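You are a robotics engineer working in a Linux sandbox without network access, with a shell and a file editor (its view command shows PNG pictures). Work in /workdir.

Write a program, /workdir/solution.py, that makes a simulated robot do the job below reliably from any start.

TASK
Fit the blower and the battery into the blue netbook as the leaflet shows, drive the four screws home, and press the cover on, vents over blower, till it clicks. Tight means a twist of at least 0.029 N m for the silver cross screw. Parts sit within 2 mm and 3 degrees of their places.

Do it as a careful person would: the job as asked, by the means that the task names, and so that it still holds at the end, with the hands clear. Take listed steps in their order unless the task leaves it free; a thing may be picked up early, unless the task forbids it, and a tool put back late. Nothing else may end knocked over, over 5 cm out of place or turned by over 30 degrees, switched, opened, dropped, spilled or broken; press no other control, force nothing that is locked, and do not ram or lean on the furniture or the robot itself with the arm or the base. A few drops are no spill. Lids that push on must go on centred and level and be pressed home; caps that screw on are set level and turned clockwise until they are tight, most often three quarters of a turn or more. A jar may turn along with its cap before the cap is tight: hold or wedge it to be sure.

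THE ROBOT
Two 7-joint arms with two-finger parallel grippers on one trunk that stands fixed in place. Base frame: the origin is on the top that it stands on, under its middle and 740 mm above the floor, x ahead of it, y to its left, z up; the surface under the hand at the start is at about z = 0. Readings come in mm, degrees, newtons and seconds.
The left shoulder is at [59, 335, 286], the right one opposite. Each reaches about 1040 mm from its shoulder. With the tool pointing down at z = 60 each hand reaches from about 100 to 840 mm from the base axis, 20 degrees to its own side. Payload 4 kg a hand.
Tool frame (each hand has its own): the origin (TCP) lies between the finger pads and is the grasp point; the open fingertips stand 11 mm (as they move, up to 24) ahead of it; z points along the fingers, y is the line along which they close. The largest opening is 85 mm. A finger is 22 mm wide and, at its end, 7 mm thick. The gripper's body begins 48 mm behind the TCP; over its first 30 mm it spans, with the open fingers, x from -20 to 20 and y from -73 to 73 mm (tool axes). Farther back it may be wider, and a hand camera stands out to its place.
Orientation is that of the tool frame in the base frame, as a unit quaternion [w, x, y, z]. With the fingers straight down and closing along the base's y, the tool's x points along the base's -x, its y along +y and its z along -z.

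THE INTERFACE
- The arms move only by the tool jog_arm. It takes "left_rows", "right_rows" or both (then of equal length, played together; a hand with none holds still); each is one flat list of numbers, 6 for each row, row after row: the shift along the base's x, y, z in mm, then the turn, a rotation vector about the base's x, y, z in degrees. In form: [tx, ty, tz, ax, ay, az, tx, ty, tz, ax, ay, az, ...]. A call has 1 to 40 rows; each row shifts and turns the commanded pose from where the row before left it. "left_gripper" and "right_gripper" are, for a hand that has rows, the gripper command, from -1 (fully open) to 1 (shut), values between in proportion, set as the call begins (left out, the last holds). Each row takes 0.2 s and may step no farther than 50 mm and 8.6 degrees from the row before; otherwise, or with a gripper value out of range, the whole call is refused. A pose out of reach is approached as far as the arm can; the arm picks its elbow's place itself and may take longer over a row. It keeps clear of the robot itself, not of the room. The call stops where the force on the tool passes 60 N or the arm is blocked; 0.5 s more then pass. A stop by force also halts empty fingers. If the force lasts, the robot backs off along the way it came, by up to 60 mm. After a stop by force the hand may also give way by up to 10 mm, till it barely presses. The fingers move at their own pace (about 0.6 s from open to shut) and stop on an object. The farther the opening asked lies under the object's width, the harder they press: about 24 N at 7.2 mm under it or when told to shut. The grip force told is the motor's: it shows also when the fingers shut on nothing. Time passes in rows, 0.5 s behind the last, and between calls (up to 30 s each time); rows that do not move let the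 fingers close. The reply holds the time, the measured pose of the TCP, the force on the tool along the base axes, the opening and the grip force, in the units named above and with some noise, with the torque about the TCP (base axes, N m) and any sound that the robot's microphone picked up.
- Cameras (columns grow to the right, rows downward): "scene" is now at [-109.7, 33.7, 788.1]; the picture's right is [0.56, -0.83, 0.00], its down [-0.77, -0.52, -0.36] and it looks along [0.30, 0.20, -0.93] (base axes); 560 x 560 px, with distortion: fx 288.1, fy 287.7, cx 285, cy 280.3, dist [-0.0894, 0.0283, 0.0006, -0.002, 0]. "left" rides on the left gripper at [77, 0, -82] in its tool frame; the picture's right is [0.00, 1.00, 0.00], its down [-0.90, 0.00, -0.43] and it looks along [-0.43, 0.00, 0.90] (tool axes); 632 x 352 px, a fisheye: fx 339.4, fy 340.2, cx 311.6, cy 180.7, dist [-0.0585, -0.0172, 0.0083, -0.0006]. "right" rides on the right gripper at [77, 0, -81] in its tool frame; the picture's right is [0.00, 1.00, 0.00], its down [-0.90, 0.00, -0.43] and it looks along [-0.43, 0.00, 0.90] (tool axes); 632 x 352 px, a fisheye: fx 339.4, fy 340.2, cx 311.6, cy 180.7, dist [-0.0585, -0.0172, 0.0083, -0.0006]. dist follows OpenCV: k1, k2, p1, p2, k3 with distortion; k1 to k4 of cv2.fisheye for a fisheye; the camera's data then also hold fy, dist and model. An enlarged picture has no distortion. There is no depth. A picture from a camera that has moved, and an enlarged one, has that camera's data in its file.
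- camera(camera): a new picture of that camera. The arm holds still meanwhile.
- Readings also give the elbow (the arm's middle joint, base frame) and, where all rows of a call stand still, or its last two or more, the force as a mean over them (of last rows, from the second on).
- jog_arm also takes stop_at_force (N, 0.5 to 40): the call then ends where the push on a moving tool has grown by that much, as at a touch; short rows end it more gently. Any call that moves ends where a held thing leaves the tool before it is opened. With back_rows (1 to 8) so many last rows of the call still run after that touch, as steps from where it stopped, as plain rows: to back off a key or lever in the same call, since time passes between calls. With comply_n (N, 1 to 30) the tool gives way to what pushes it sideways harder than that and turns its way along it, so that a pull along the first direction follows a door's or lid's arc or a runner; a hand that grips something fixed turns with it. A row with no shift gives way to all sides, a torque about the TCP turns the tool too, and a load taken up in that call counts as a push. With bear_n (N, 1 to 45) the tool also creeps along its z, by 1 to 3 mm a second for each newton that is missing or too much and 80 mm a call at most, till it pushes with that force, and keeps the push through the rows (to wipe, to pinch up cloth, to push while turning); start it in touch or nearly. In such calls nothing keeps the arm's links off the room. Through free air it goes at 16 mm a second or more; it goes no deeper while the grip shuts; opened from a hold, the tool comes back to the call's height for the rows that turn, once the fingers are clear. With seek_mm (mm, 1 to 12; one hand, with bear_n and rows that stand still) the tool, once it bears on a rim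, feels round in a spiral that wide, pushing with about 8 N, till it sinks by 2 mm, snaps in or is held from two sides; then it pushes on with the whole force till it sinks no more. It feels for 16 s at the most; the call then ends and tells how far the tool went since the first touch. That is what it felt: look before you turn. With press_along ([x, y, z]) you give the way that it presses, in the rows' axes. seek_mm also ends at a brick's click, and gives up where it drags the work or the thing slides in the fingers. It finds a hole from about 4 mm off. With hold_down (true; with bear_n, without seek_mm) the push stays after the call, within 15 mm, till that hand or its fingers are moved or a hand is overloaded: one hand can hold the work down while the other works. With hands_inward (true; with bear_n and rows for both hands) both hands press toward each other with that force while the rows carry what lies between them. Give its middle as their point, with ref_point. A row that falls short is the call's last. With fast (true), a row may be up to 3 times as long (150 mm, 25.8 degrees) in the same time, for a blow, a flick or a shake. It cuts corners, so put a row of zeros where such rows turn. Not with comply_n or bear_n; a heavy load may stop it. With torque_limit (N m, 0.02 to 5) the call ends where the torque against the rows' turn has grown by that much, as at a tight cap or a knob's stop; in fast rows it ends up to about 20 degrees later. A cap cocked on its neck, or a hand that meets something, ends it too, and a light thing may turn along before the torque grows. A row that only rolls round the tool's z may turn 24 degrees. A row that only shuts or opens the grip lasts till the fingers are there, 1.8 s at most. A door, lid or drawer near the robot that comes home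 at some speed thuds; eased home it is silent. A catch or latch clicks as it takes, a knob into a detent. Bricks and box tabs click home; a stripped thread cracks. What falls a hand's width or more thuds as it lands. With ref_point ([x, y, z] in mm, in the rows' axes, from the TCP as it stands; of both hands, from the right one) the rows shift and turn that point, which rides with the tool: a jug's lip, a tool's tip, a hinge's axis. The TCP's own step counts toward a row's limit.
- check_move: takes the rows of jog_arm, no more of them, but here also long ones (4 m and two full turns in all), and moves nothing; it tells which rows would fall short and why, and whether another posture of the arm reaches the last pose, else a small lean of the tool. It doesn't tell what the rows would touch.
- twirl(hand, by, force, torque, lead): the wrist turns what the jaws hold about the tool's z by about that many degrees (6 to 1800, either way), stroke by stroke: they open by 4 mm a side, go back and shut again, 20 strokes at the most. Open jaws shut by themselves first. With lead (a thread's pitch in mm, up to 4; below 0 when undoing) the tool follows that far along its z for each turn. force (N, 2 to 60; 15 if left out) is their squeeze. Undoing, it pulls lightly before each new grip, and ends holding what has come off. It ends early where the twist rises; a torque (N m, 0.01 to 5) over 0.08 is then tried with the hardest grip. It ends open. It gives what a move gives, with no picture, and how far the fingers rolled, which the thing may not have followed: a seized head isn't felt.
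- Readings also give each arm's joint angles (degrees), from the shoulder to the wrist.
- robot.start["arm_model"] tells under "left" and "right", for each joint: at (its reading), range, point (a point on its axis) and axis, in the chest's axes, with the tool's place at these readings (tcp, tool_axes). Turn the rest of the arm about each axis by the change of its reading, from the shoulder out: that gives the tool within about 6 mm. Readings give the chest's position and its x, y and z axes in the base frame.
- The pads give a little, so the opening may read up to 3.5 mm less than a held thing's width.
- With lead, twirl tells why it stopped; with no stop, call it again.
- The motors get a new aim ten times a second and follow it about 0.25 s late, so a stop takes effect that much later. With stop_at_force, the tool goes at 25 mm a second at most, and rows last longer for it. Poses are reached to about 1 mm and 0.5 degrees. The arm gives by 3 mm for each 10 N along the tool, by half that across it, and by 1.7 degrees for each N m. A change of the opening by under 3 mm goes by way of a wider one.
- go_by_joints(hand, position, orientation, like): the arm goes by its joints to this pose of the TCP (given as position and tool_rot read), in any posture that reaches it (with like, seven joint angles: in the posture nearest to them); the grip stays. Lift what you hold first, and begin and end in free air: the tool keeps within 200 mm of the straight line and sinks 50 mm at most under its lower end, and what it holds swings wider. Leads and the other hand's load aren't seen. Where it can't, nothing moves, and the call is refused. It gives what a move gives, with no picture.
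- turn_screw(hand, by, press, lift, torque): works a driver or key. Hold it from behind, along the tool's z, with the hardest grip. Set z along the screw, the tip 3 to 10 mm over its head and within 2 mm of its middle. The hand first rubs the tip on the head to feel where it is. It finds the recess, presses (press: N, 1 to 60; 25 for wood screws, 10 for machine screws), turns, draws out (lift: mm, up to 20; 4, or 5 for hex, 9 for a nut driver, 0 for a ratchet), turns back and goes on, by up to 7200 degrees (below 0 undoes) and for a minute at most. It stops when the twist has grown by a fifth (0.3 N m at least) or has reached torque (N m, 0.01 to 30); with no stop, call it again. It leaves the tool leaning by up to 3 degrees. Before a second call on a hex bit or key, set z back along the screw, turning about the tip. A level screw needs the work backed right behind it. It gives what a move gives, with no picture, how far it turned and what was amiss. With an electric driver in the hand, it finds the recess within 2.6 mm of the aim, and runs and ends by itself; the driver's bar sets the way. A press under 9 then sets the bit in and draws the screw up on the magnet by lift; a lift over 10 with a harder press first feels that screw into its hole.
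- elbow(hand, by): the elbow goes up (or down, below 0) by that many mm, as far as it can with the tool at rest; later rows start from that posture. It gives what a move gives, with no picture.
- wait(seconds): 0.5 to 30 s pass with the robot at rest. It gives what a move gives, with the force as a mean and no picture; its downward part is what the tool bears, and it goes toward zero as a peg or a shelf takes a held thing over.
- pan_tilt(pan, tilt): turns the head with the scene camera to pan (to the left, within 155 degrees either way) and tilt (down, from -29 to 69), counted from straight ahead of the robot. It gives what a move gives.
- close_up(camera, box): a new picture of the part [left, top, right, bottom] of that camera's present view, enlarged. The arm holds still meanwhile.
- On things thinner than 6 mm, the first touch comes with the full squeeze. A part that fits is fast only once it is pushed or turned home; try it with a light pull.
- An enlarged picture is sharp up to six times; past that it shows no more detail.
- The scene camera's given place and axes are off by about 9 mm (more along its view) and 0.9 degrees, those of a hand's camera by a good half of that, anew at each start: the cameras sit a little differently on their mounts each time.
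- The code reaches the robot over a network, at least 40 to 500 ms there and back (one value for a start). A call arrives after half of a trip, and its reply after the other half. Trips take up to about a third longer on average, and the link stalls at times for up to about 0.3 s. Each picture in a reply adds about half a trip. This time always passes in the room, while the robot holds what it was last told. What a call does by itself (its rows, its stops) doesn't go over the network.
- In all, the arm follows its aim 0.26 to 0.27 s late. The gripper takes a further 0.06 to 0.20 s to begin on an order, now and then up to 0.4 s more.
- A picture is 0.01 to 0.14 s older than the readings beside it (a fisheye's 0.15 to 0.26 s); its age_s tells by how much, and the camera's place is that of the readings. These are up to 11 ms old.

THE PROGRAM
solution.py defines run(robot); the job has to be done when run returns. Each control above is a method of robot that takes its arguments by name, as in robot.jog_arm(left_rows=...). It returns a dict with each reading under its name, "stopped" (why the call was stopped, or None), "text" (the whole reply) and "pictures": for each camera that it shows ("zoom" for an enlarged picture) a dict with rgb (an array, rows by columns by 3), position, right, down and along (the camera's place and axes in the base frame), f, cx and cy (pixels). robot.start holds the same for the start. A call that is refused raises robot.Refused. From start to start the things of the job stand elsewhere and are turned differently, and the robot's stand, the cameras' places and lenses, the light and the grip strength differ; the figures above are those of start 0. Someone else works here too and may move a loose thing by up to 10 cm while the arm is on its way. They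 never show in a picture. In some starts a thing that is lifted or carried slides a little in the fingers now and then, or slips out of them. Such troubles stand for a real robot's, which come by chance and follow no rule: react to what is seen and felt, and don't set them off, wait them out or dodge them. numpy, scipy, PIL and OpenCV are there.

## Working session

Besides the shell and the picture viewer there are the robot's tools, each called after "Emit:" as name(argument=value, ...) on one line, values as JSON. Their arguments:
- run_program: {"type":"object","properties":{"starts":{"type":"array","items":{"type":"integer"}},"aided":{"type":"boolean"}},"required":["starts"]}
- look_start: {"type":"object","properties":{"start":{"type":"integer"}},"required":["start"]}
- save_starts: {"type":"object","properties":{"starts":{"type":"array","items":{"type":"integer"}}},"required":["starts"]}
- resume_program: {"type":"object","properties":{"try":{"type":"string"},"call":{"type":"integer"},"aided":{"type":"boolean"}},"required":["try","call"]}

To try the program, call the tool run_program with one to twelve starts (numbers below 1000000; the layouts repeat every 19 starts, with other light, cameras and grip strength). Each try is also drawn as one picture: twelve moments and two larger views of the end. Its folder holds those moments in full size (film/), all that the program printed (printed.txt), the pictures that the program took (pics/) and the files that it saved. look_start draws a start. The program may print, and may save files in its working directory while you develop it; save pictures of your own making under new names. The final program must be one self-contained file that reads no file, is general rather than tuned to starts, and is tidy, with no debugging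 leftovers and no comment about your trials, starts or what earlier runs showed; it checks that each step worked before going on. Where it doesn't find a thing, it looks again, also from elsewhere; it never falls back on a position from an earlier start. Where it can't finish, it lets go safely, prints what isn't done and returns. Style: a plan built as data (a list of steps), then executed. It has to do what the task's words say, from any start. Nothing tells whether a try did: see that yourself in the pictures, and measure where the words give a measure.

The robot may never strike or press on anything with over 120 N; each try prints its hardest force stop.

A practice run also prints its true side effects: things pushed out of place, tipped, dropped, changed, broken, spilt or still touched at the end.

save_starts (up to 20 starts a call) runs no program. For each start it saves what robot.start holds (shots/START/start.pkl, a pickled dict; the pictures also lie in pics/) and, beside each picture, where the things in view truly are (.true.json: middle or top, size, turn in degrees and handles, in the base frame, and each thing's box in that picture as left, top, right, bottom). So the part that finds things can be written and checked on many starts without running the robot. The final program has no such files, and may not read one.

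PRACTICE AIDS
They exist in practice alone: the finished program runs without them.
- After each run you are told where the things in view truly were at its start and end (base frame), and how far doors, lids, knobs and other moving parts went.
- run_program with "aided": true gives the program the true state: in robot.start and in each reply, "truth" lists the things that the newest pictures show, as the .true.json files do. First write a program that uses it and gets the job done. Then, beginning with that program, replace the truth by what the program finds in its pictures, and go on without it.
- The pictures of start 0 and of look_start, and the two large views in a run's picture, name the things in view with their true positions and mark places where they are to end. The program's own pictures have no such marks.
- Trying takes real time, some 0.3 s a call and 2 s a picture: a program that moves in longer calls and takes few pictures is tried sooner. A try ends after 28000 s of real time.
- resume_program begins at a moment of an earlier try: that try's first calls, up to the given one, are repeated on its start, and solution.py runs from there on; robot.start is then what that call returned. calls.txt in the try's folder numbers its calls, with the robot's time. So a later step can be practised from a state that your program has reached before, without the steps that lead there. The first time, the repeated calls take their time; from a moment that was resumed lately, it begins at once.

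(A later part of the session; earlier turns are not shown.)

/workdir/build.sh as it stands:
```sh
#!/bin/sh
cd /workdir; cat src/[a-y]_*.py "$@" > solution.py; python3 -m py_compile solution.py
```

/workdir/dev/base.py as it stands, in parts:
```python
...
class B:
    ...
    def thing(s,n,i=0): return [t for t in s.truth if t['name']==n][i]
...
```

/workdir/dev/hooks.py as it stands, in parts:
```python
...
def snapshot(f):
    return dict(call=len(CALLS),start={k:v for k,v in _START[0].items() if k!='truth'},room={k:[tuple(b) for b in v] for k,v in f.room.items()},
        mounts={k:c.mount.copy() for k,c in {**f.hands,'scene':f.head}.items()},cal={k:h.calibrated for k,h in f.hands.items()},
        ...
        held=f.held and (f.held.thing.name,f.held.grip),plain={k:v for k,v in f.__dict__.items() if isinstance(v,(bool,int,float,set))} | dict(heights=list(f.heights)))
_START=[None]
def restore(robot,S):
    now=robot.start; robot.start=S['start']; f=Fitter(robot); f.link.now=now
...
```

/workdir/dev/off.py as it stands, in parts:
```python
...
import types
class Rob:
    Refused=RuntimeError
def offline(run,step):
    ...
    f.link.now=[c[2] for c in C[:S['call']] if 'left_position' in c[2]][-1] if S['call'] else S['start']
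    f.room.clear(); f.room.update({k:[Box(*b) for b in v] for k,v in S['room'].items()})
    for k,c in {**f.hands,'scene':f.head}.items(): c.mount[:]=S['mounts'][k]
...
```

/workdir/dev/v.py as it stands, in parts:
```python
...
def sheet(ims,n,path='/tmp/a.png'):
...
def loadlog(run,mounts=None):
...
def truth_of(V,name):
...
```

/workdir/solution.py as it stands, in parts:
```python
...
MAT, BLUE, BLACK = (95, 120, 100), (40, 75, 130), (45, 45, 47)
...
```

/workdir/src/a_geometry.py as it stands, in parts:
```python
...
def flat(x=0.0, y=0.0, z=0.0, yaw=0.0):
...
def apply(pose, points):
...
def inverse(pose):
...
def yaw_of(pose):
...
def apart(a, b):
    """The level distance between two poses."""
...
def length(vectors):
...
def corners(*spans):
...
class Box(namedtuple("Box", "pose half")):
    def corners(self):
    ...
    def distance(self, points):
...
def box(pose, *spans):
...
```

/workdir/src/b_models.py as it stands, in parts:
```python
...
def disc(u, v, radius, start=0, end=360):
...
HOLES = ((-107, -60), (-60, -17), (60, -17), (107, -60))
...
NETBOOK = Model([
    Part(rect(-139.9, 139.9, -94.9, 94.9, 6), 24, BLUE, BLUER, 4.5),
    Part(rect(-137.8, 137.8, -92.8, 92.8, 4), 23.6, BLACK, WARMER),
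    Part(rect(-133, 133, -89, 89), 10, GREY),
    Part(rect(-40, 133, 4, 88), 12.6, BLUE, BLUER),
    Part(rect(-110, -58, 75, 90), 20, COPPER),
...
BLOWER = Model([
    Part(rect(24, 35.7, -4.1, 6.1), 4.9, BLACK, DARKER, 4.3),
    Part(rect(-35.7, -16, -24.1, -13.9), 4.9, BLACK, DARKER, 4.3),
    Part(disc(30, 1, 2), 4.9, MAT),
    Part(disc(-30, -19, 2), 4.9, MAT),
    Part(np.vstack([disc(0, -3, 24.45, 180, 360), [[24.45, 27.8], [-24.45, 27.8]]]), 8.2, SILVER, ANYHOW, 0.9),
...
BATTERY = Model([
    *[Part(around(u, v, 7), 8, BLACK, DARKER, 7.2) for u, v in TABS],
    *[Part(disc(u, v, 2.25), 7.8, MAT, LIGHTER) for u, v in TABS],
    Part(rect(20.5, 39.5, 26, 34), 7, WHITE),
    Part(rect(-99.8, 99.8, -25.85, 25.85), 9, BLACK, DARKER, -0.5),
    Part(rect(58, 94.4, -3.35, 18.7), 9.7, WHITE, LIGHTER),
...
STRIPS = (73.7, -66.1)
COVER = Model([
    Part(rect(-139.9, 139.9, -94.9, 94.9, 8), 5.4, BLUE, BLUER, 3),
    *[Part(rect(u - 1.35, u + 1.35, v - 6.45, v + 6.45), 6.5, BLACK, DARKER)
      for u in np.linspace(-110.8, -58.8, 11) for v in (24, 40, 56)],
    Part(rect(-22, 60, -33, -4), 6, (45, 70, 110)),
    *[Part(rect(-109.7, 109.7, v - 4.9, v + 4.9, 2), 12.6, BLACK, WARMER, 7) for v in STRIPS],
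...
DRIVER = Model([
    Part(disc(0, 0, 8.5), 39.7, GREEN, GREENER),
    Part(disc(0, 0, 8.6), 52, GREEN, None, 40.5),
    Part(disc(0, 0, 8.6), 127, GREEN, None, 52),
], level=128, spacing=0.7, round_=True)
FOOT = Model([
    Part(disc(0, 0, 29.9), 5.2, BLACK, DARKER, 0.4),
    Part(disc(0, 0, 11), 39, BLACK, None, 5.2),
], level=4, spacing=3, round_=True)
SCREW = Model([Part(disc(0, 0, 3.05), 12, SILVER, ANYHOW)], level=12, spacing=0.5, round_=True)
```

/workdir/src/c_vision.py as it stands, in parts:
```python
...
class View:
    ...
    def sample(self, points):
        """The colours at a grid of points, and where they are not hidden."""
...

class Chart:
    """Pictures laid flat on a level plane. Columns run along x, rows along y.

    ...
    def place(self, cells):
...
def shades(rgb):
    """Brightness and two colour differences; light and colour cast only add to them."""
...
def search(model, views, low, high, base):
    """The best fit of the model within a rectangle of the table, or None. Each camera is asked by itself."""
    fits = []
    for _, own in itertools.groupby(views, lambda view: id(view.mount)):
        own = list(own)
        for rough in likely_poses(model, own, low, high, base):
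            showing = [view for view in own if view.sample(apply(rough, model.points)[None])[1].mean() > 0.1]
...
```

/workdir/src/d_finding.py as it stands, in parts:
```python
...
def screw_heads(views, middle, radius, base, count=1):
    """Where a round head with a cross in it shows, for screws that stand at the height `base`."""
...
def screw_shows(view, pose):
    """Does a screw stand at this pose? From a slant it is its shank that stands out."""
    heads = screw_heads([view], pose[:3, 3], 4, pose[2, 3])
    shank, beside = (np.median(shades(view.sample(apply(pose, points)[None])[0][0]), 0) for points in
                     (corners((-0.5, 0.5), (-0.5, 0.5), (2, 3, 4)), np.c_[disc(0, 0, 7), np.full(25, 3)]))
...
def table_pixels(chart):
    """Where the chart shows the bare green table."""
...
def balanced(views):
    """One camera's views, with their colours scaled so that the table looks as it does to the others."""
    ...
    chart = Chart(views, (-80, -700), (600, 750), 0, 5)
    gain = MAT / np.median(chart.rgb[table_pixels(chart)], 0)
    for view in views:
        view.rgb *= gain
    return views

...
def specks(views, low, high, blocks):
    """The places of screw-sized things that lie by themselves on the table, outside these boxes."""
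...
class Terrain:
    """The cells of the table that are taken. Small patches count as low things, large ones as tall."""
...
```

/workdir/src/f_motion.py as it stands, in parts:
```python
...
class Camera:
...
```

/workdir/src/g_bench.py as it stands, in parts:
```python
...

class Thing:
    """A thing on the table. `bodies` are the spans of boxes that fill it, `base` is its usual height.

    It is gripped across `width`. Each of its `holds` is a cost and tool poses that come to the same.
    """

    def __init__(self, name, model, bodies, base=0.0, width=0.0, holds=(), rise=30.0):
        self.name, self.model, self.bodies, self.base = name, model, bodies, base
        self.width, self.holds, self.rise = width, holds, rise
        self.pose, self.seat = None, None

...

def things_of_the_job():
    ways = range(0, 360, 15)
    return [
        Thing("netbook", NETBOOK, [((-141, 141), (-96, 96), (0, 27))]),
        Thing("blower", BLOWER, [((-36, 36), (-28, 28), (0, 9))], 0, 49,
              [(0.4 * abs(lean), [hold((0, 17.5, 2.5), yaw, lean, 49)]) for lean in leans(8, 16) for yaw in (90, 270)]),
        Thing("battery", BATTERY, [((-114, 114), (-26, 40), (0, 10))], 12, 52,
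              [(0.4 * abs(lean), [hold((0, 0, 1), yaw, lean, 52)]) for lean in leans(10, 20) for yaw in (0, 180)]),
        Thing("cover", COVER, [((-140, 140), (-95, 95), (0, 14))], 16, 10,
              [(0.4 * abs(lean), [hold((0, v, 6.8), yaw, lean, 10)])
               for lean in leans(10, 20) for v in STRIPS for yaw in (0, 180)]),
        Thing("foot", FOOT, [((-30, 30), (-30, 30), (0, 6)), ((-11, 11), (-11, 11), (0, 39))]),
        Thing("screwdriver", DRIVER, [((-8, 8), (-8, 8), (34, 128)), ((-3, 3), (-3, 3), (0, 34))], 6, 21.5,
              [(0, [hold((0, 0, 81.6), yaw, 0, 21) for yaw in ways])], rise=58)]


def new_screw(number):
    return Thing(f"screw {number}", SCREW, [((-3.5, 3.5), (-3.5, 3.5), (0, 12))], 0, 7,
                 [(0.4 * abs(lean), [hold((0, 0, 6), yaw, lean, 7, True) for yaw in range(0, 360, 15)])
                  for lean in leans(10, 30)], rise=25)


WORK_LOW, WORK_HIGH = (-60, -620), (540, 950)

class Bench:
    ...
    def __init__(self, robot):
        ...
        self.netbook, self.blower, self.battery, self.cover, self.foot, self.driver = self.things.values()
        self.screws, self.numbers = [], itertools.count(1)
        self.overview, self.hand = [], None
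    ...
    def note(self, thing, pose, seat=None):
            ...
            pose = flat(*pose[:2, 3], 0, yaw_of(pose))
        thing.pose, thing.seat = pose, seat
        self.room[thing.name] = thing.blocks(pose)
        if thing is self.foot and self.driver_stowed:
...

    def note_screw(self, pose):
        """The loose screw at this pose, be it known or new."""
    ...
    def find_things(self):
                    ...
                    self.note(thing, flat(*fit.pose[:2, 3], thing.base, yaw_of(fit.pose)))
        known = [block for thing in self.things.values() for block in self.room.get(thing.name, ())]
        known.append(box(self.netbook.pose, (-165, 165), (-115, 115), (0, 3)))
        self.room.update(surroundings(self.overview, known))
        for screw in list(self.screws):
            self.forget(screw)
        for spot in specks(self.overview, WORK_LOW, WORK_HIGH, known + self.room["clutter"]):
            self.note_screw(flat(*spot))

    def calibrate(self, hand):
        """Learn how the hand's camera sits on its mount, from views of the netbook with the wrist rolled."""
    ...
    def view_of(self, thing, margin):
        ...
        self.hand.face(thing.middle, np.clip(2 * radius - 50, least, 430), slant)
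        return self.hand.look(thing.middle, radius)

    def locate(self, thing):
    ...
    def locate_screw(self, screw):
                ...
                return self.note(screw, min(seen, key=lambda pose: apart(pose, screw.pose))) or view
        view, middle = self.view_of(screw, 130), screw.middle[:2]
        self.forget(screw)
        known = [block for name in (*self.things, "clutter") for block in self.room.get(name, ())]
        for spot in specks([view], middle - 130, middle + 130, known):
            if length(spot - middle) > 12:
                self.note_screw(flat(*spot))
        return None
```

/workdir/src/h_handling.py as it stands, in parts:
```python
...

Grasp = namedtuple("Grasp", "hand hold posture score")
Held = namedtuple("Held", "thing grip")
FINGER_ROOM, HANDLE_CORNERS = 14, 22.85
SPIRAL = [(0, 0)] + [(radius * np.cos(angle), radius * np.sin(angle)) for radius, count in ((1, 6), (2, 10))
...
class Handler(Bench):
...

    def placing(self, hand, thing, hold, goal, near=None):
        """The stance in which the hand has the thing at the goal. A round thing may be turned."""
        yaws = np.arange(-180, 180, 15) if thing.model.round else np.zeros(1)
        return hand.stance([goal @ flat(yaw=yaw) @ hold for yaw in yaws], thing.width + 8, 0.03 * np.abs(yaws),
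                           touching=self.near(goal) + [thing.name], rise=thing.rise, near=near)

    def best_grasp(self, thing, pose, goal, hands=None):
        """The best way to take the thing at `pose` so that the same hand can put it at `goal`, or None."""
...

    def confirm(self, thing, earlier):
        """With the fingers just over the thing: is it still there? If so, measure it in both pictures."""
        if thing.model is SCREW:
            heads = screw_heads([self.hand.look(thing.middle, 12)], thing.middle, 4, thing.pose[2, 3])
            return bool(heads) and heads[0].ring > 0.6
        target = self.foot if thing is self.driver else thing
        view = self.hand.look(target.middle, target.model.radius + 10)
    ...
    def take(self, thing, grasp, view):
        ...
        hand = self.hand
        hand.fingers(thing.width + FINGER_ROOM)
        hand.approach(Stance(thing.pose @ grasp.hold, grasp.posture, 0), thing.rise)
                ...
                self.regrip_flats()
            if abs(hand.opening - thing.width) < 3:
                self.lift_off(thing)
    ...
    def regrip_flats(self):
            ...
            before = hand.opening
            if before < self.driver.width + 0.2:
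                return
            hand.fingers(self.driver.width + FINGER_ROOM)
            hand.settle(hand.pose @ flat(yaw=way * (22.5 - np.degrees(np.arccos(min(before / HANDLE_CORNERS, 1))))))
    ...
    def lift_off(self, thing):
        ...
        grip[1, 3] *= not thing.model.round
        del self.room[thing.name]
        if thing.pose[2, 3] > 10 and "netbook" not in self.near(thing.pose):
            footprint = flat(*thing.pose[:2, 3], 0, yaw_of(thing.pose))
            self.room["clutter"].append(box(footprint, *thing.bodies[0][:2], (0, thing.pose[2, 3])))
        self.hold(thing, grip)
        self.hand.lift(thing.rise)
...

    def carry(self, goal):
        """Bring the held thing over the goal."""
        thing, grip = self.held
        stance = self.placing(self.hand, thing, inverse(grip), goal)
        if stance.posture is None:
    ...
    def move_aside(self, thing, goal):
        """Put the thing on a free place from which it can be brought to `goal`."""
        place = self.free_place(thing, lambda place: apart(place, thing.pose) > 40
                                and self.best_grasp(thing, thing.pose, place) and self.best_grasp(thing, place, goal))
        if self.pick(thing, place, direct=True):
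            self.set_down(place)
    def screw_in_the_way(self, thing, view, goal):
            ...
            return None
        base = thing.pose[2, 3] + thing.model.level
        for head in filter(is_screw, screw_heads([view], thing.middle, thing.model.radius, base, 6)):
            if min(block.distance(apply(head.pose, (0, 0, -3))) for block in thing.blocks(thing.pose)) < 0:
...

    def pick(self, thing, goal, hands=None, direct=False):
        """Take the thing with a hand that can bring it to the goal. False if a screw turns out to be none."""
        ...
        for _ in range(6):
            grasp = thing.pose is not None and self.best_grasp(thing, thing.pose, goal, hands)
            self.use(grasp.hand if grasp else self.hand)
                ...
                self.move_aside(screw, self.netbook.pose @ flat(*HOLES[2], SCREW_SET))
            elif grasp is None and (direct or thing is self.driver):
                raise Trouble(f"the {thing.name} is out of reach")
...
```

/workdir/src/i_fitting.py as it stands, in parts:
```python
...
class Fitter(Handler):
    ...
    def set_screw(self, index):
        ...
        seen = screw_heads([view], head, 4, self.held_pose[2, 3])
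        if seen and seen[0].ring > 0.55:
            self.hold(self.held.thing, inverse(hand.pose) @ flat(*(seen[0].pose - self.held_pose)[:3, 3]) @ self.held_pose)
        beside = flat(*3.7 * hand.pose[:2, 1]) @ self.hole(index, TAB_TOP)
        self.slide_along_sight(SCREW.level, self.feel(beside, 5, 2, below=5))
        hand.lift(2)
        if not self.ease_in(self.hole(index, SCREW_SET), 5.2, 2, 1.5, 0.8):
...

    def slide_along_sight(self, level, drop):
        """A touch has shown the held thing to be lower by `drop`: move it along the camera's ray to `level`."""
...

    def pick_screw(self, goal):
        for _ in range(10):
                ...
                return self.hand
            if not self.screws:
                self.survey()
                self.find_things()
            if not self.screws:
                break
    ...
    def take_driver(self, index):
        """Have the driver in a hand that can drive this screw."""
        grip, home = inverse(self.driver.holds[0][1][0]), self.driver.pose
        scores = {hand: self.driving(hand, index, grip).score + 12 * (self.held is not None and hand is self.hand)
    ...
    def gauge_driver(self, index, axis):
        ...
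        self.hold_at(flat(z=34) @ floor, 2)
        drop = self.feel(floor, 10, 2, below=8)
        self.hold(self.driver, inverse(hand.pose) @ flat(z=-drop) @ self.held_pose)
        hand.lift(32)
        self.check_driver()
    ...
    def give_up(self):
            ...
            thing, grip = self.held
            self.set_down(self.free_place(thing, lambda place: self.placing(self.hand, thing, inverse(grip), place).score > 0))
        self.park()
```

```bash
cd /workdir && python3 - <<'E'
def sub(path, old, new):
    s=open(path).read(); assert s.count(old)==1, (path, old, s.count(old)); open(path,'w').write(s.replace(old,new))
d='src/d_finding.py'
s=open(d).read(); i=s.index('    shank, beside = ('); j=s.index('# ----',i)
s=s[:i]+'''    shank, beside = (shades(view.sample(apply(pose, points)[None])[0][0]) for points in
                     (corners(range(-2, 3), range(-2, 3), (3,)), np.c_[disc(0, 0, 8), np.full(25, 3)]))
    return bool(heads and heads[0].ring > 0.6) or np.mean(length(shank - np.median(beside, 0)) > 0.2) > 0.2


'''+s[j:]
open(d,'w').write(s)
g='src/g_bench.py'
sub(g,'''        thing.pose, thing.seat = pose, seat
''','''        if thing.name in self.room and thing.pose is not None and apart(thing.pose, pose) > 20:
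            self.vacate(thing)
        thing.pose, thing.seat = pose, seat
''')
sub(g,'''    def note_screw(self, pose):''','''    def vacate(self, thing):
        """The thing has left its place. What it lay on is still there."""
        if thing in (self.battery, self.cover) and thing.seat is None:
            self.terrain.add(thing.blocks(thing.pose)[0].corners())
        del self.room[thing.name]

    @property
    def terrain(self):
        return self.room["clutter"][0]

    def known_boxes(self):
        """Boxes round the things that are known, with the netbook's mat."""
        return ([block for name in self.things for block in self.room.get(name, ())]
                + [box(self.netbook.pose, (-165, 165), (-115, 115), (0, 3))])

    def note_specks(self, views, low, high):
        for spot in specks(views, low, high, self.known_boxes()):
            if all(length(spot - screw.pose[:2, 3]) > 12 for screw in self.screws):
                self.note_screw(flat(*spot))

    def note_screw(self, pose):''')
sub(g,'''        known = [block for thing in self.things.values() for block in self.room.get(thing.name, ())]
        known.append(box(self.netbook.pose, (-165, 165), (-115, 115), (0, 3)))
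        self.room.update(surroundings(self.overview, known))
        for screw in list(self.screws):
            self.forget(screw)
        for spot in specks(self.overview, WORK_LOW, WORK_HIGH, known + self.room["clutter"]):
            self.note_screw(flat(*spot))
''','''        self.room.update(surroundings(self.overview, self.known_boxes()))
        self.note_specks(self.overview, WORK_LOW, WORK_HIGH)

    def scan(self, x, y):
        """Look for screws on a stretch of the table, from close by and from a slant, which shows their shanks."""
        self.hand.face(np.array([x, y, 0]), 330, 30)
        views = balanced(self.hand.look((x + dx, y + dy, 0), 85) for dx, dy in corners((-65, 65), (-65, 65)))
        self.note_specks(views, (x - 150, y - 150), (x + 150, y + 150))
''')
sub(g,'''        return self.hand.look(thing.middle, radius)
''','''        view = self.hand.look(thing.middle, radius)
        self.terrain.carve(view)
        return view
''')
sub(g,'''        view, middle = self.view_of(screw, 130), screw.middle[:2]
        self.forget(screw)
        known = [block for name in (*self.things, "clutter") for block in self.room.get(name, ())]
        for spot in specks([view], middle - 130, middle + 130, known):
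            if length(spot - middle) > 12:
                self.note_screw(flat(*spot))
        return None''','''        self.scan(*screw.pose[:2, 3])
        self.forget(screw)
        return None''')
h='src/h_handling.py'
sub(h,'''            heads = screw_heads([self.hand.look(thing.middle, 12)], thing.middle, 4, thing.pose[2, 3])
            return bool(heads) and heads[0].ring > 0.6
''','''            return screw_shows(self.hand.look(thing.middle, 12), thing.pose)
''')
sub(h,'''        del self.room[thing.name]
        if thing.pose[2, 3] > 10 and "netbook" not in self.near(thing.pose):
            footprint = flat(*thing.pose[:2, 3], 0, yaw_of(thing.pose))
            self.room["clutter"].append(box(footprint, *thing.bodies[0][:2], (0, thing.pose[2, 3])))
''','''        self.vacate(thing)
''')
k='dev/hooks.py'
sub(k,"room={k:[tuple(b) for b in v] for k,v in f.room.items()}","room={k:[tuple(b) if isinstance(b,Box) else dict(taken=np.packbits(b.taken),tall=np.packbits(b.tall),shape=b.taken.shape) for b in v] for k,v in f.room.items()}")
sub(k,"f.room.update({k:[Box(*b) for b in v] for k,v in S['room'].items()})","f.room.update({k:[_unbox(b) for b in v] for k,v in S['room'].items()})")
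UNB='''def _unbox(b):
    if not isinstance(b,dict): return Box(*b)
    t=Terrain.__new__(Terrain); un=lambda a:np.unpackbits(a)[:np.prod(b['shape'])].reshape(b['shape'])>0
    t.chart=Chart([],Terrain.LOW,Terrain.HIGH,0,Terrain.SCALE); t.tall=un(b['tall']); t.mark(un(b['taken'])); return t
'''
sub(k,"_START=[None]\n","_START=[None]\n"+UNB)
sub('dev/off.py',"f.room.update({k:[Box(*b) for b in v] for k,v in S['room'].items()})","f.room.update({k:[_unbox(b) for b in v] for k,v in S['room'].items()})")
sub('dev/off.py',"class Rob:",UNB+"class Rob:")
E
cd dev; python3 - <<'E'
from off import *
V,C=loadlog('035_start105')
print([int(screw_shows(v,flat(*(v.point[:2])))) for v in V if 'confirm' in v.tag and v.radius==12])
print([int(screw_shows(v,flat(*(v.point[:2]+(-7,7))))) for v in V if 'confirm' in v.tag and v.radius==12])
ims=[]
for run in ('035_start104','035_start105','035_start103'):
    f=offline(run,1); m={k:c.mount for k,c in {**f.hands,'scene':f.head}.items()}
    V,C=loadlog(run,m); ov=[v for v in V if 'survey' in v.tag or 'genexpr' in v.tag or 'listcomp' in v.tag]; 
    for cam in m: balanced([v for v in ov if v.cam==cam])
    f.overview=ov; f.screws.clear(); [f.room.pop(k) for k in list(f.room) if k.startswith('screw ')]
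    f.room.update(surroundings(ov,f.known_boxes())); t=time.time()
    print(run,[t['centre'][:2] for t in truth_of(V,'silver cross screw')])
    for cam in m: print('  ',cam,np.round(specks([v for v in ov if v.cam==cam],WORK_LOW,WORK_HIGH,f.known_boxes())).tolist())
    print('   all',np.round(specks(ov,WORK_LOW,WORK_HIGH,f.known_boxes())).tolist(),time.time()-t)
    ch=f.terrain.chart; a=f.terrain.taken.copy()
    for v in ov:
        if v.cam=='right': f.terrain.carve(v)
    b=f.terrain.taken.copy();t=time.time()
    for v in V:
        if 'view_of' in v.tag: f.terrain.carve(v)
    im=ch.rgb.copy(); im[a]*=(1.6,1,1); im[b]*=(1,1,2); im[f.terrain.taken]*=(1,2,1); im[f.terrain.layers[1][0]==0]*=0.6
    ims.append(Image.fromarray(np.clip(im,0,255).astype(np.uint8)[100:1050,:420].transpose(1,0,2)[::-1,::-1]))
sheet(ims,1)
E
```

```text
[1, 1, 1, 1, 1, 1, 1, 1, 1, 1, 1, 1, 1, 1, 1, 1, 1, 1, 1, 1, 1, 1, 1, 1, 1, 1, 1, 1, 1, 1, 1, 1]
[0, 0, 0, 0, 0, 0, 0, 0, 0, 0, 0, 0, 0, 0, 0, 0, 0, 0, 0, 0, 0, 0, 0, 0, 0, 0, 0, 0, 0, 0, 0, 0]
035_start104 [[293.0, -290.0], [130.0, -159.0], [348.0, -266.0], [219.0, -442.0]]
   right [[128.0, -160.0], [348.0, -264.0], [292.0, -289.0], [220.0, -441.0]]
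   left []
   scene [[132.0, -161.0], [352.0, -266.0], [295.0, -290.0], [219.0, -439.0], [223.0, -444.0]]
   all [[132.0, -161.0], [352.0, -266.0], [295.0, -290.0], [121.0, -346.0], [138.0, -370.0], [219.0, -439.0], [223.0, -444.0]] 3.852389097213745
035_start105 [[140.0, -233.0], [145.0, 137.0], [101.0, 13.0], [28.0, 132.0], [224.0, 308.0], [225.0, 307.0], [268.0, 260.0], [268.0, 260.0]]
   right [[141.0, -234.0]]
   left [[154.0, 146.0]]
   scene [[145.0, 136.0], [28.0, 132.0], [140.0, -234.0]]
   all [[145.0, 136.0], [28.0, 132.0], [140.0, -234.0]] 3.8029611110687256
035_start103 [[33.0, -94.0], [418.0, -94.0], [21.0, 171.0], [147.0, 110.0]]
   right []
   left []
   scene [[22.0, 173.0], [146.0, 111.0], [33.0, -94.0], [417.0, -93.0], [195.0, -366.0], [195.0, -387.0]]
   all [[22.0, 173.0], [146.0, 111.0], [33.0, -94.0], [417.0, -93.0], [136.0, -364.0], [195.0, -366.0], [195.0, -387.0]] 3.5304291248321533
```

View /tmp/a.png

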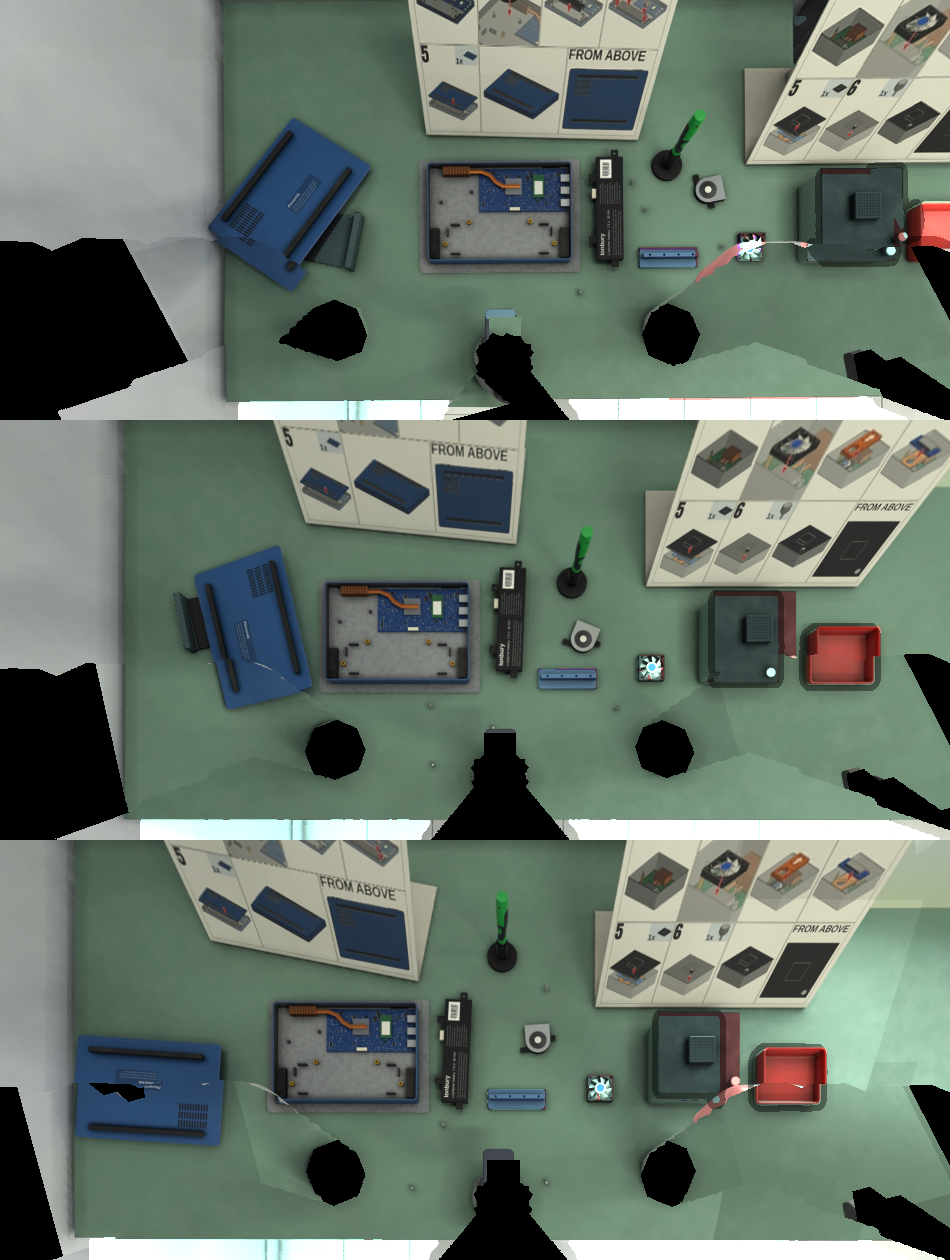

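```bash
cd /workdir && python3 - <<'E'
def sub(path, old, new):
    s=open(path).read(); assert s.count(old)==1, (path, old, s.count(old)); open(path,'w').write(s.replace(old,new))
c='src/c_vision.py'
sub(c,'''    fits = []
    for _, own in itertools.groupby(views, lambda view: id(view.mount)):
        own = list(own)
''','''    fits = []
    for own in by_camera(views):
''')
sub(c,'''class Chart:''','''def by_camera(views):
    return [list(own) for _, own in itertools.groupby(views, lambda view: id(view.mount))]


class Chart:''')
g='src/g_bench.py'
sub(g,'''        for spot in specks(views, low, high, self.known_boxes()):
            if all(length(spot - screw.pose[:2, 3]) > 12 for screw in self.screws):
                self.note_screw(flat(*spot))
''','''        for own in by_camera(views):
            for spot in specks(own, low, high, self.known_boxes()):
                if (all(apart(flat(*spot), screw.pose) > 18 for screw in self.screws)
                        and all(apart(flat(*spot), pose) > 8 for pose in self.no_screws)):
                    self.note_screw(flat(*spot))
''')
sub(g,"self.screws, self.numbers = [], itertools.count(1)","self.screws, self.no_screws, self.unscanned, self.numbers = [], [], [], itertools.count(1)")
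sub(g,'''        self.note_specks(self.overview, WORK_LOW, WORK_HIGH)
''','''        for view in self.overview:
            if any(hand.calibrated and view.mount is hand.mount for hand in self.hands.values()):
                self.terrain.carve(view)
        self.note_specks(self.overview, WORK_LOW, WORK_HIGH)
''')
sub(g,'''    def calibrate(self, hand):''','''    def hunt_screws(self):
        """Scan on from where the last hunt ended, the parts' side of the netbook first, till a screw shows."""
        if not self.unscanned:
            self.no_screws = []
            self.unscanned = sorted(corners((90, 330), self.netbook.middle[1] + np.arange(-700, 300, 240)),
                                    key=lambda spot: length(spot - (100, self.netbook.middle[1] - 280)))
        while self.unscanned and not self.screws:
            x, y = self.unscanned.pop(0)
            with contextlib.suppress(Trouble):
                self.use(self.hands["left" if y > 350 else "right"])
                self.scan(x, y)

    def calibrate(self, hand):''')
sub(g,'''        self.scan(*screw.pose[:2, 3])
        self.forget(screw)
''','''        self.forget(screw)
        self.no_screws.append(screw.pose)
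        self.scan(*screw.pose[:2, 3])
''')
sub(g,'''class Thing:
    """A thing on the table. `bodies` are the spans of boxes that fill it, `base` is its usual height.

    It is gripped across `width`. Each of its `holds` is a cost and tool poses that come to the same.
    """

    def __init__(self, name, model, bodies, base=0.0, width=0.0, holds=(), rise=30.0):
        self.name, self.model, self.bodies, self.base = name, model, bodies, base
        self.width, self.holds, self.rise = width, holds, rise
''','''# Tool poses that grip a thing across the same width and come to the same. `spare` ones only serve to shift it.
Holds = namedtuple("Holds", "cost width poses spare", defaults=(False,))


def level_holds(point, yaw, width, step, most, spare_most=40):
    """Holds from above, from both sides and at several leans. Those that lean more than `most` are spare."""
    return [Holds(0.4 * abs(lean), width, [hold(point, yaw + way, lean, width)], abs(lean) > most)
            for lean in leans(step, spare_most) for way in (0, 180)]


class Thing:
    """A thing on the table. `bodies` are the spans of boxes that fill it, `base` is its usual height."""

    def __init__(self, name, model, bodies, base=0.0, holds=(), rise=30.0):
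        self.name, self.model, self.bodies, self.base = name, model, bodies, base
        self.holds, self.rise = sorted(holds, key=lambda holds: holds.cost), rise
''')
s=open(g).read(); i=s.index('def things_of_the_job'); j=s.index('WORK_LOW, WORK_HIGH =')
s=s[:i]+'''def things_of_the_job():
    return [
        Thing("netbook", NETBOOK, [((-141, 141), (-96, 96), (0, 27))]),
        Thing("blower", BLOWER, [((-36, 36), (-28, 28), (0, 9))], 0,
              level_holds((0, 17.5, 2.5), 90, 49, 8, 16) + level_holds((0, 0.2, 2.5), 0, 55.5, 8, -1, 16)),
        Thing("battery", BATTERY, [((-114, 114), (-26, 40), (0, 10))], 12, level_holds((0, 0, 1), 0, 52, 10, 20)),
        Thing("cover", COVER, [((-140, 140), (-95, 95), (0, 14))], 16,
              [holds for v in STRIPS for holds in level_holds((0, v, 6.8), 0, 10, 10, 20)]),
        Thing("foot", FOOT, [((-30, 30), (-30, 30), (0, 6)), ((-11, 11), (-11, 11), (0, 39))]),
        Thing("screwdriver", DRIVER, [((-8, 8), (-8, 8), (34, 128)), ((-3, 3), (-3, 3), (0, 34))], 6,
              [Holds(0, FLATS, [hold((0, 0, 81.6), yaw, 0, 21) for yaw in range(0, 360, 15)])], rise=58)]


def new_screw(number):
    return Thing(f"screw {number}", SCREW, [((-3.5, 3.5), (-3.5, 3.5), (0, 12))], 0,
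                 [Holds(0.4 * abs(lean), 7, [hold((0, 0, 6), yaw, lean, 7, True) for yaw in range(0, 360, 15)])
                  for lean in leans(10, 30)], rise=25)


FLATS, EDGES = 21.2, 22.85
'''+s[j:]
open(g,'w').write(s)
h='src/h_handling.py'
sub(h,'"hand hold posture score"','"hand hold width posture score"')
sub(h,"FINGER_ROOM, HANDLE_CORNERS = 14, 22.85","FINGER_ROOM = 14")
sub(h,"def placing(self, hand, thing, hold, goal, near=None):","def placing(self, hand, thing, hold, width, goal, near=None):")
sub(h,"for yaw in yaws], thing.width + 8,","for yaw in yaws], width + 8,")
s=open(h).read(); i=s.index('    def best_grasp'); j=s.index('    def confirm')
s=s[:i]+'''    def best_grasp(self, thing, pose, goal, hands=None, shifting=False):
        """The best way to take the thing at `pose` so that the same hand can put it at `goal`, or None."""
        best = Grasp(None, None, 0, None, UNFIT / 2)
        for hand in sorted(hands or self.hands.values(), key=lambda hand: hand is not self.hand):
            for cost, width, poses, spare in thing.holds:
                cost += 6 * (hand is not self.hand) + 4 * (not hand.calibrated)
                if best.score > 28 - cost or spare and not shifting:
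                    continue
                start = hand.stance(pose @ np.array(poses), width + FINGER_ROOM,
                                    touching=self.near(pose) + [thing.name], rise=thing.rise)
                if start.score - cost > best.score:
                    hold = inverse(pose) @ start.pose
                    score = min(start.score, self.placing(hand, thing, hold, width, goal, start.posture).score) - cost
                    best = max(best, Grasp(hand, hold, width, start.posture, score), key=lambda grasp: grasp.score)
        return best if best.hand else None

'''+s[j:]
s=s.replace("hand.fingers(thing.width + FINGER_ROOM)","hand.fingers(grasp.width + FINGER_ROOM)").replace("abs(hand.opening - thing.width) < 3","abs(hand.opening - grasp.width) < 3")
s=s.replace("if before < self.driver.width + 0.2:","if before < FLATS + 0.5:").replace("self.driver.width + FINGER_ROOM","FLATS + FINGER_ROOM").replace("HANDLE_CORNERS","EDGES")
s=s.replace("self.placing(self.hand, thing, inverse(grip), goal)","self.placing(self.hand, thing, inverse(grip), self.hand.opening, goal)")
s=s.replace('''        place = self.free_place(thing, lambda place: apart(place, thing.pose) > 40
                                and self.best_grasp(thing, thing.pose, place) and self.best_grasp(thing, place, goal))
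        if self.pick(thing, place, direct=True):''','''        place = self.free_place(thing, lambda place: apart(place, thing.pose) > 40 and self.best_grasp(thing, place, goal)
                                and self.best_grasp(thing, thing.pose, place, shifting=True))
        if self.pick(thing, place, shifting=True):''')
s=s.replace("def pick(self, thing, goal, hands=None, direct=False):","def pick(self, thing, goal, hands=None, shifting=False):")
s=s.replace("self.best_grasp(thing, thing.pose, goal, hands)","self.best_grasp(thing, thing.pose, goal, hands, shifting)").replace("(direct or thing is self.driver)","(shifting or thing is self.driver)")
s=s.replace('''        base = thing.pose[2, 3] + thing.model.level
''','''        for head in filter(is_screw, screw_heads([view], thing.middle, thing.model.radius + 20, 0, 12)):
            if thing.blocks(thing.pose)[0].distance(apply(head.pose, (0, 0, thing.middle[2]))) > 1:
                self.note_screw(head.pose)
        base = thing.pose[2, 3] + thing.model.level
''')
open(h,'w').write(s)
i='src/i_fitting.py'
s=open(i).read()
s=s.replace("self.driver.width","FLATS").replace("self.driver.holds[0][1][0]","self.driver.holds[0].poses[0]")
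s=s.replace("self.placing(self.hand, thing, inverse(grip), place).score > 0","self.placing(self.hand, thing, inverse(grip), 50, place).score > 0")
s=s.replace('''            if not self.screws:
                self.survey()
                self.find_things()
''','''            if not self.screws:
                self.hunt_screws()
''')
s=s.replace('''        if seen and seen[0].ring > 0.55:
            self.hold(self.held.thing, inverse(hand.pose) @ flat(*(seen[0].pose - self.held_pose)[:3, 3]) @ self.held_pose)
        beside = flat(*3.7 * hand.pose[:2, 1]) @ self.hole(index, TAB_TOP)
        self.slide_along_sight(SCREW.level, self.feel(beside, 5, 2, below=5))
''','''        if seen and seen[0].ring > 0.6:
            self.shift_held((seen[0].pose - self.held_pose)[:3, 3])
        beside = flat(*3.7 * hand.pose[:2, 1]) @ self.hole(index, TAB_TOP)
        self.shift_held((0, 0, -self.feel(beside, 5, 2, below=5)))
''')
a=s.index('    def slide_along_sight'); b=s.index('    def pick_screw')
s=s[:a]+s[b:]
s=s.replace('''        drop = self.feel(floor, 10, 2, below=8)
        self.hold(self.driver, inverse(hand.pose) @ flat(z=-drop) @ self.held_pose)
''','''        self.shift_held((0, 0, -self.feel(floor, 10, 2, below=8)))
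''')
open(i,'w').write(s)
sub(h,'''    def carry(self, goal):''','''    def shift_held(self, shift):
        """The held thing has turned out to be this far from where it was thought to be."""
        self.hold(self.held.thing, inverse(self.hand.pose) @ flat(*shift) @ self.held_pose)

    def carry(self, goal):''')
E
grep -n "\.width" src/*.py; sed -i 's/f.driver.holds\[0\]\[1\]\[0\]/f.driver.holds[0].poses[0]/' dev/m3.py; ./build.sh dev/hooks.py
cd dev; cat > dis.py <<'E'
from off import *
def refresh(run):
    f=offline(run,1); m={k:c.mount for k,c in {**f.hands,'scene':f.head}.items()}
    V,C=loadlog(run,m); ov=[v for v in V if 'survey' in v.tag]
    for cam in m: balanced([v for v in ov if v.cam==cam])
    f.overview=ov; [f.forget(s) for s in list(f.screws)]; f.find_things(); return f
if __name__=='__main__':
  rng=np.random.default_rng(0)
  for run in sys.argv[1:]:
    f=refresh(run); print(run,[s.pose[:2,3].round().tolist() for s in f.screws])
    for th in (f.blower,f.battery,f.cover,f.screws[0]):
        P=th.pose; goal=f.netbook.pose@SEATS[th.name] if th.name in SEATS else f.netbook.pose@flat(*HOLES[0],15); out=''; t=time.time()
        for k in range(60):
            a=rng.uniform(0,6.28); r=rng.uniform(30,100); Q=flat(P[0,3]+r*np.cos(a),P[1,3]+r*np.sin(a),0,yaw_of(P)+rng.uniform(-20,20))
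            pts=th.balls(Q)
            if min((b.distance(pts[:,:3])-pts[:,3]).min() for n,bs in f.room.items() if n not in('table',th.name) for b in bs)<5 or min(length(pts[:,:2]-h.linkage.shoulder[:2]).min() for h in f.hands.values())<70: continue
            th.pose=Q; f.room[th.name]=th.blocks(Q)
            if f.best_grasp(th,Q,goal): out+='.'
            else:
                try: f.free_place(th,lambda place: apart(place,Q)>40 and f.best_grasp(th,place,goal) and f.best_grasp(th,Q,place,shifting=True)); out+='s'
                except Trouble: out+='X%s'%Q[:2,3].round().tolist()
            if len(out)>24: break
        th.pose=P; f.room[th.name]=th.blocks(P); print('  ',th.name,P[:2,3].round(),out,round(time.time()-t),flush=True)
E
mv dis.py dsp.py; (timeout 500 python3 dsp.py 035_start104 & timeout 500 python3 dsp.py 035_start105 035_start103 > /tmp/o2; wait; cat /tmp/o2)
```

```text
src/h_handling.py:58:        hand.fingers(grasp.width + FINGER_ROOM)
src/h_handling.py:71:            if abs(hand.opening - grasp.width) < 3:
src/h_handling.py:74:            hand.fingers(grasp.width + FINGER_ROOM)
035_start104 [[132.0, -161.0], [352.0, -266.0], [295.0, -290.0], [219.0, -439.0]]
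   blower [ 336. -415.] .s...s.........s......... 3
   battery [ 302. -216.] .... 0
   cover [314. 408.] ... 0
   screw 1 [ 132. -161.] ......................... 2
035_start105 [[145.0, 136.0], [28.0, 132.0], [140.0, -234.0]]
   blower [ 280. -167.] ................. 1
   battery [310. -22.] ............. 1
   cover [290. 483.] ......... 1
   screw 1 [145. 136.] ......................... 2
035_start103 [[22.0, 173.0], [146.0, 111.0], [33.0, -94.0], [417.0, -93.0], [195.0, -366.0], [195.0, -387.0]]
   blower [318. -76.] ..........s.............. 5
   battery [287.  84.] ................ 2
   cover [213. 692.] ......................... 1
   screw 1 [ 22. 173.] ......................... 3
numpy/_core/fromnumeric.py:3860: RuntimeWarning: Mean of empty slice.
  return _methods._mean(a, axis=axis, dtype=dtype,
numpy/_core/_methods.py:136: RuntimeWarning: invalid value encountered in divide
  ret = um.true_divide(
numpy/_core/fromnumeric.py:3860: RuntimeWarning: Mean of empty slice.
  return _methods._mean(a, axis=axis, dtype=dtype,
numpy/_core/_methods.py:136: RuntimeWarning: invalid value encountered in divide
  ret = um.true_divide(
```

```bash
cd /workdir && python3 - <<'E'
def sub(path, old, new):
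    s=open(path).read(); assert s.count(old)==1, (path, old, s.count(old)); open(path,'w').write(s.replace(old,new))
sub('src/d_finding.py','''    gain = MAT / np.median(chart.rgb[table_pixels(chart)], 0)
    for view in views:
        view.rgb *= gain
''','''    table = chart.rgb[table_pixels(chart)]
    for view in views if len(table) else ():
        view.rgb *= MAT / np.median(table, 0)
''')
E
./build.sh dev/hooks.py; cd dev; python3 - <<'E'
from off import *
for r in ('035_start105','035_start103'):
    V,C=loadlog(r); print([(v.cam,v.tag) for v in V[13:22]])
E
python3 - <<'E'
import ast,builtins,sys
src=open('/workdir/solution.py').read(); t=ast.parse(src)
defined=set(dir(builtins))
for n in ast.walk(t):
    if isinstance(n,(ast.FunctionDef,ast.ClassDef)): defined.add(n.name)
    if isinstance(n,ast.Name) and isinstance(n.ctx,ast.Store): defined.add(n.id)
    if isinstance(n,ast.arg): defined.add(n.arg)
    if isinstance(n,ast.alias): defined.add((n.asname or n.name).split('.')[0])
    if isinstance(n,ast.ExceptHandler) and n.name: defined.add(n.name)
print({n.id for n in ast.walk(t) if isinstance(n,ast.Name) and n.id not in defined})
attrs={n.attr for n in ast.walk(t) if isinstance(n,ast.Attribute) and isinstance(n.ctx,ast.Store)}|defined
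print({n.attr for n in ast.walk(t) if isinstance(n,ast.Attribute) and isinstance(n.value,ast.Name) and n.value.id in('self','hand','thing','fitter') and n.attr not in attrs})
E
```

```text
[('scene', '0:survey<look_round<action'), ('scene', '0:survey<look_round<action'), ('left', '0:look<<genexpr><balanced'), ('left', '0:look<<genexpr><balanced'), ('left', '0:look<<genexpr><balanced'), ('right', '0:look<<genexpr><balanced'), ('right', '0:look<<genexpr><balanced'), ('right', '0:look<<genexpr><balanced'), ('right', '0:look<calibrate<use')]
[('scene', '0:survey<look_round<action'), ('scene', '0:survey<look_round<action'), ('left', '0:look<<genexpr><balanced'), ('left', '0:look<<genexpr><balanced'), ('left', '0:look<<genexpr><balanced'), ('right', '0:look<<genexpr><balanced'), ('right', '0:look<<genexpr><balanced'), ('right', '0:look<<genexpr><balanced'), ('right', '0:look<calibrate<use')]
set()
set()
```

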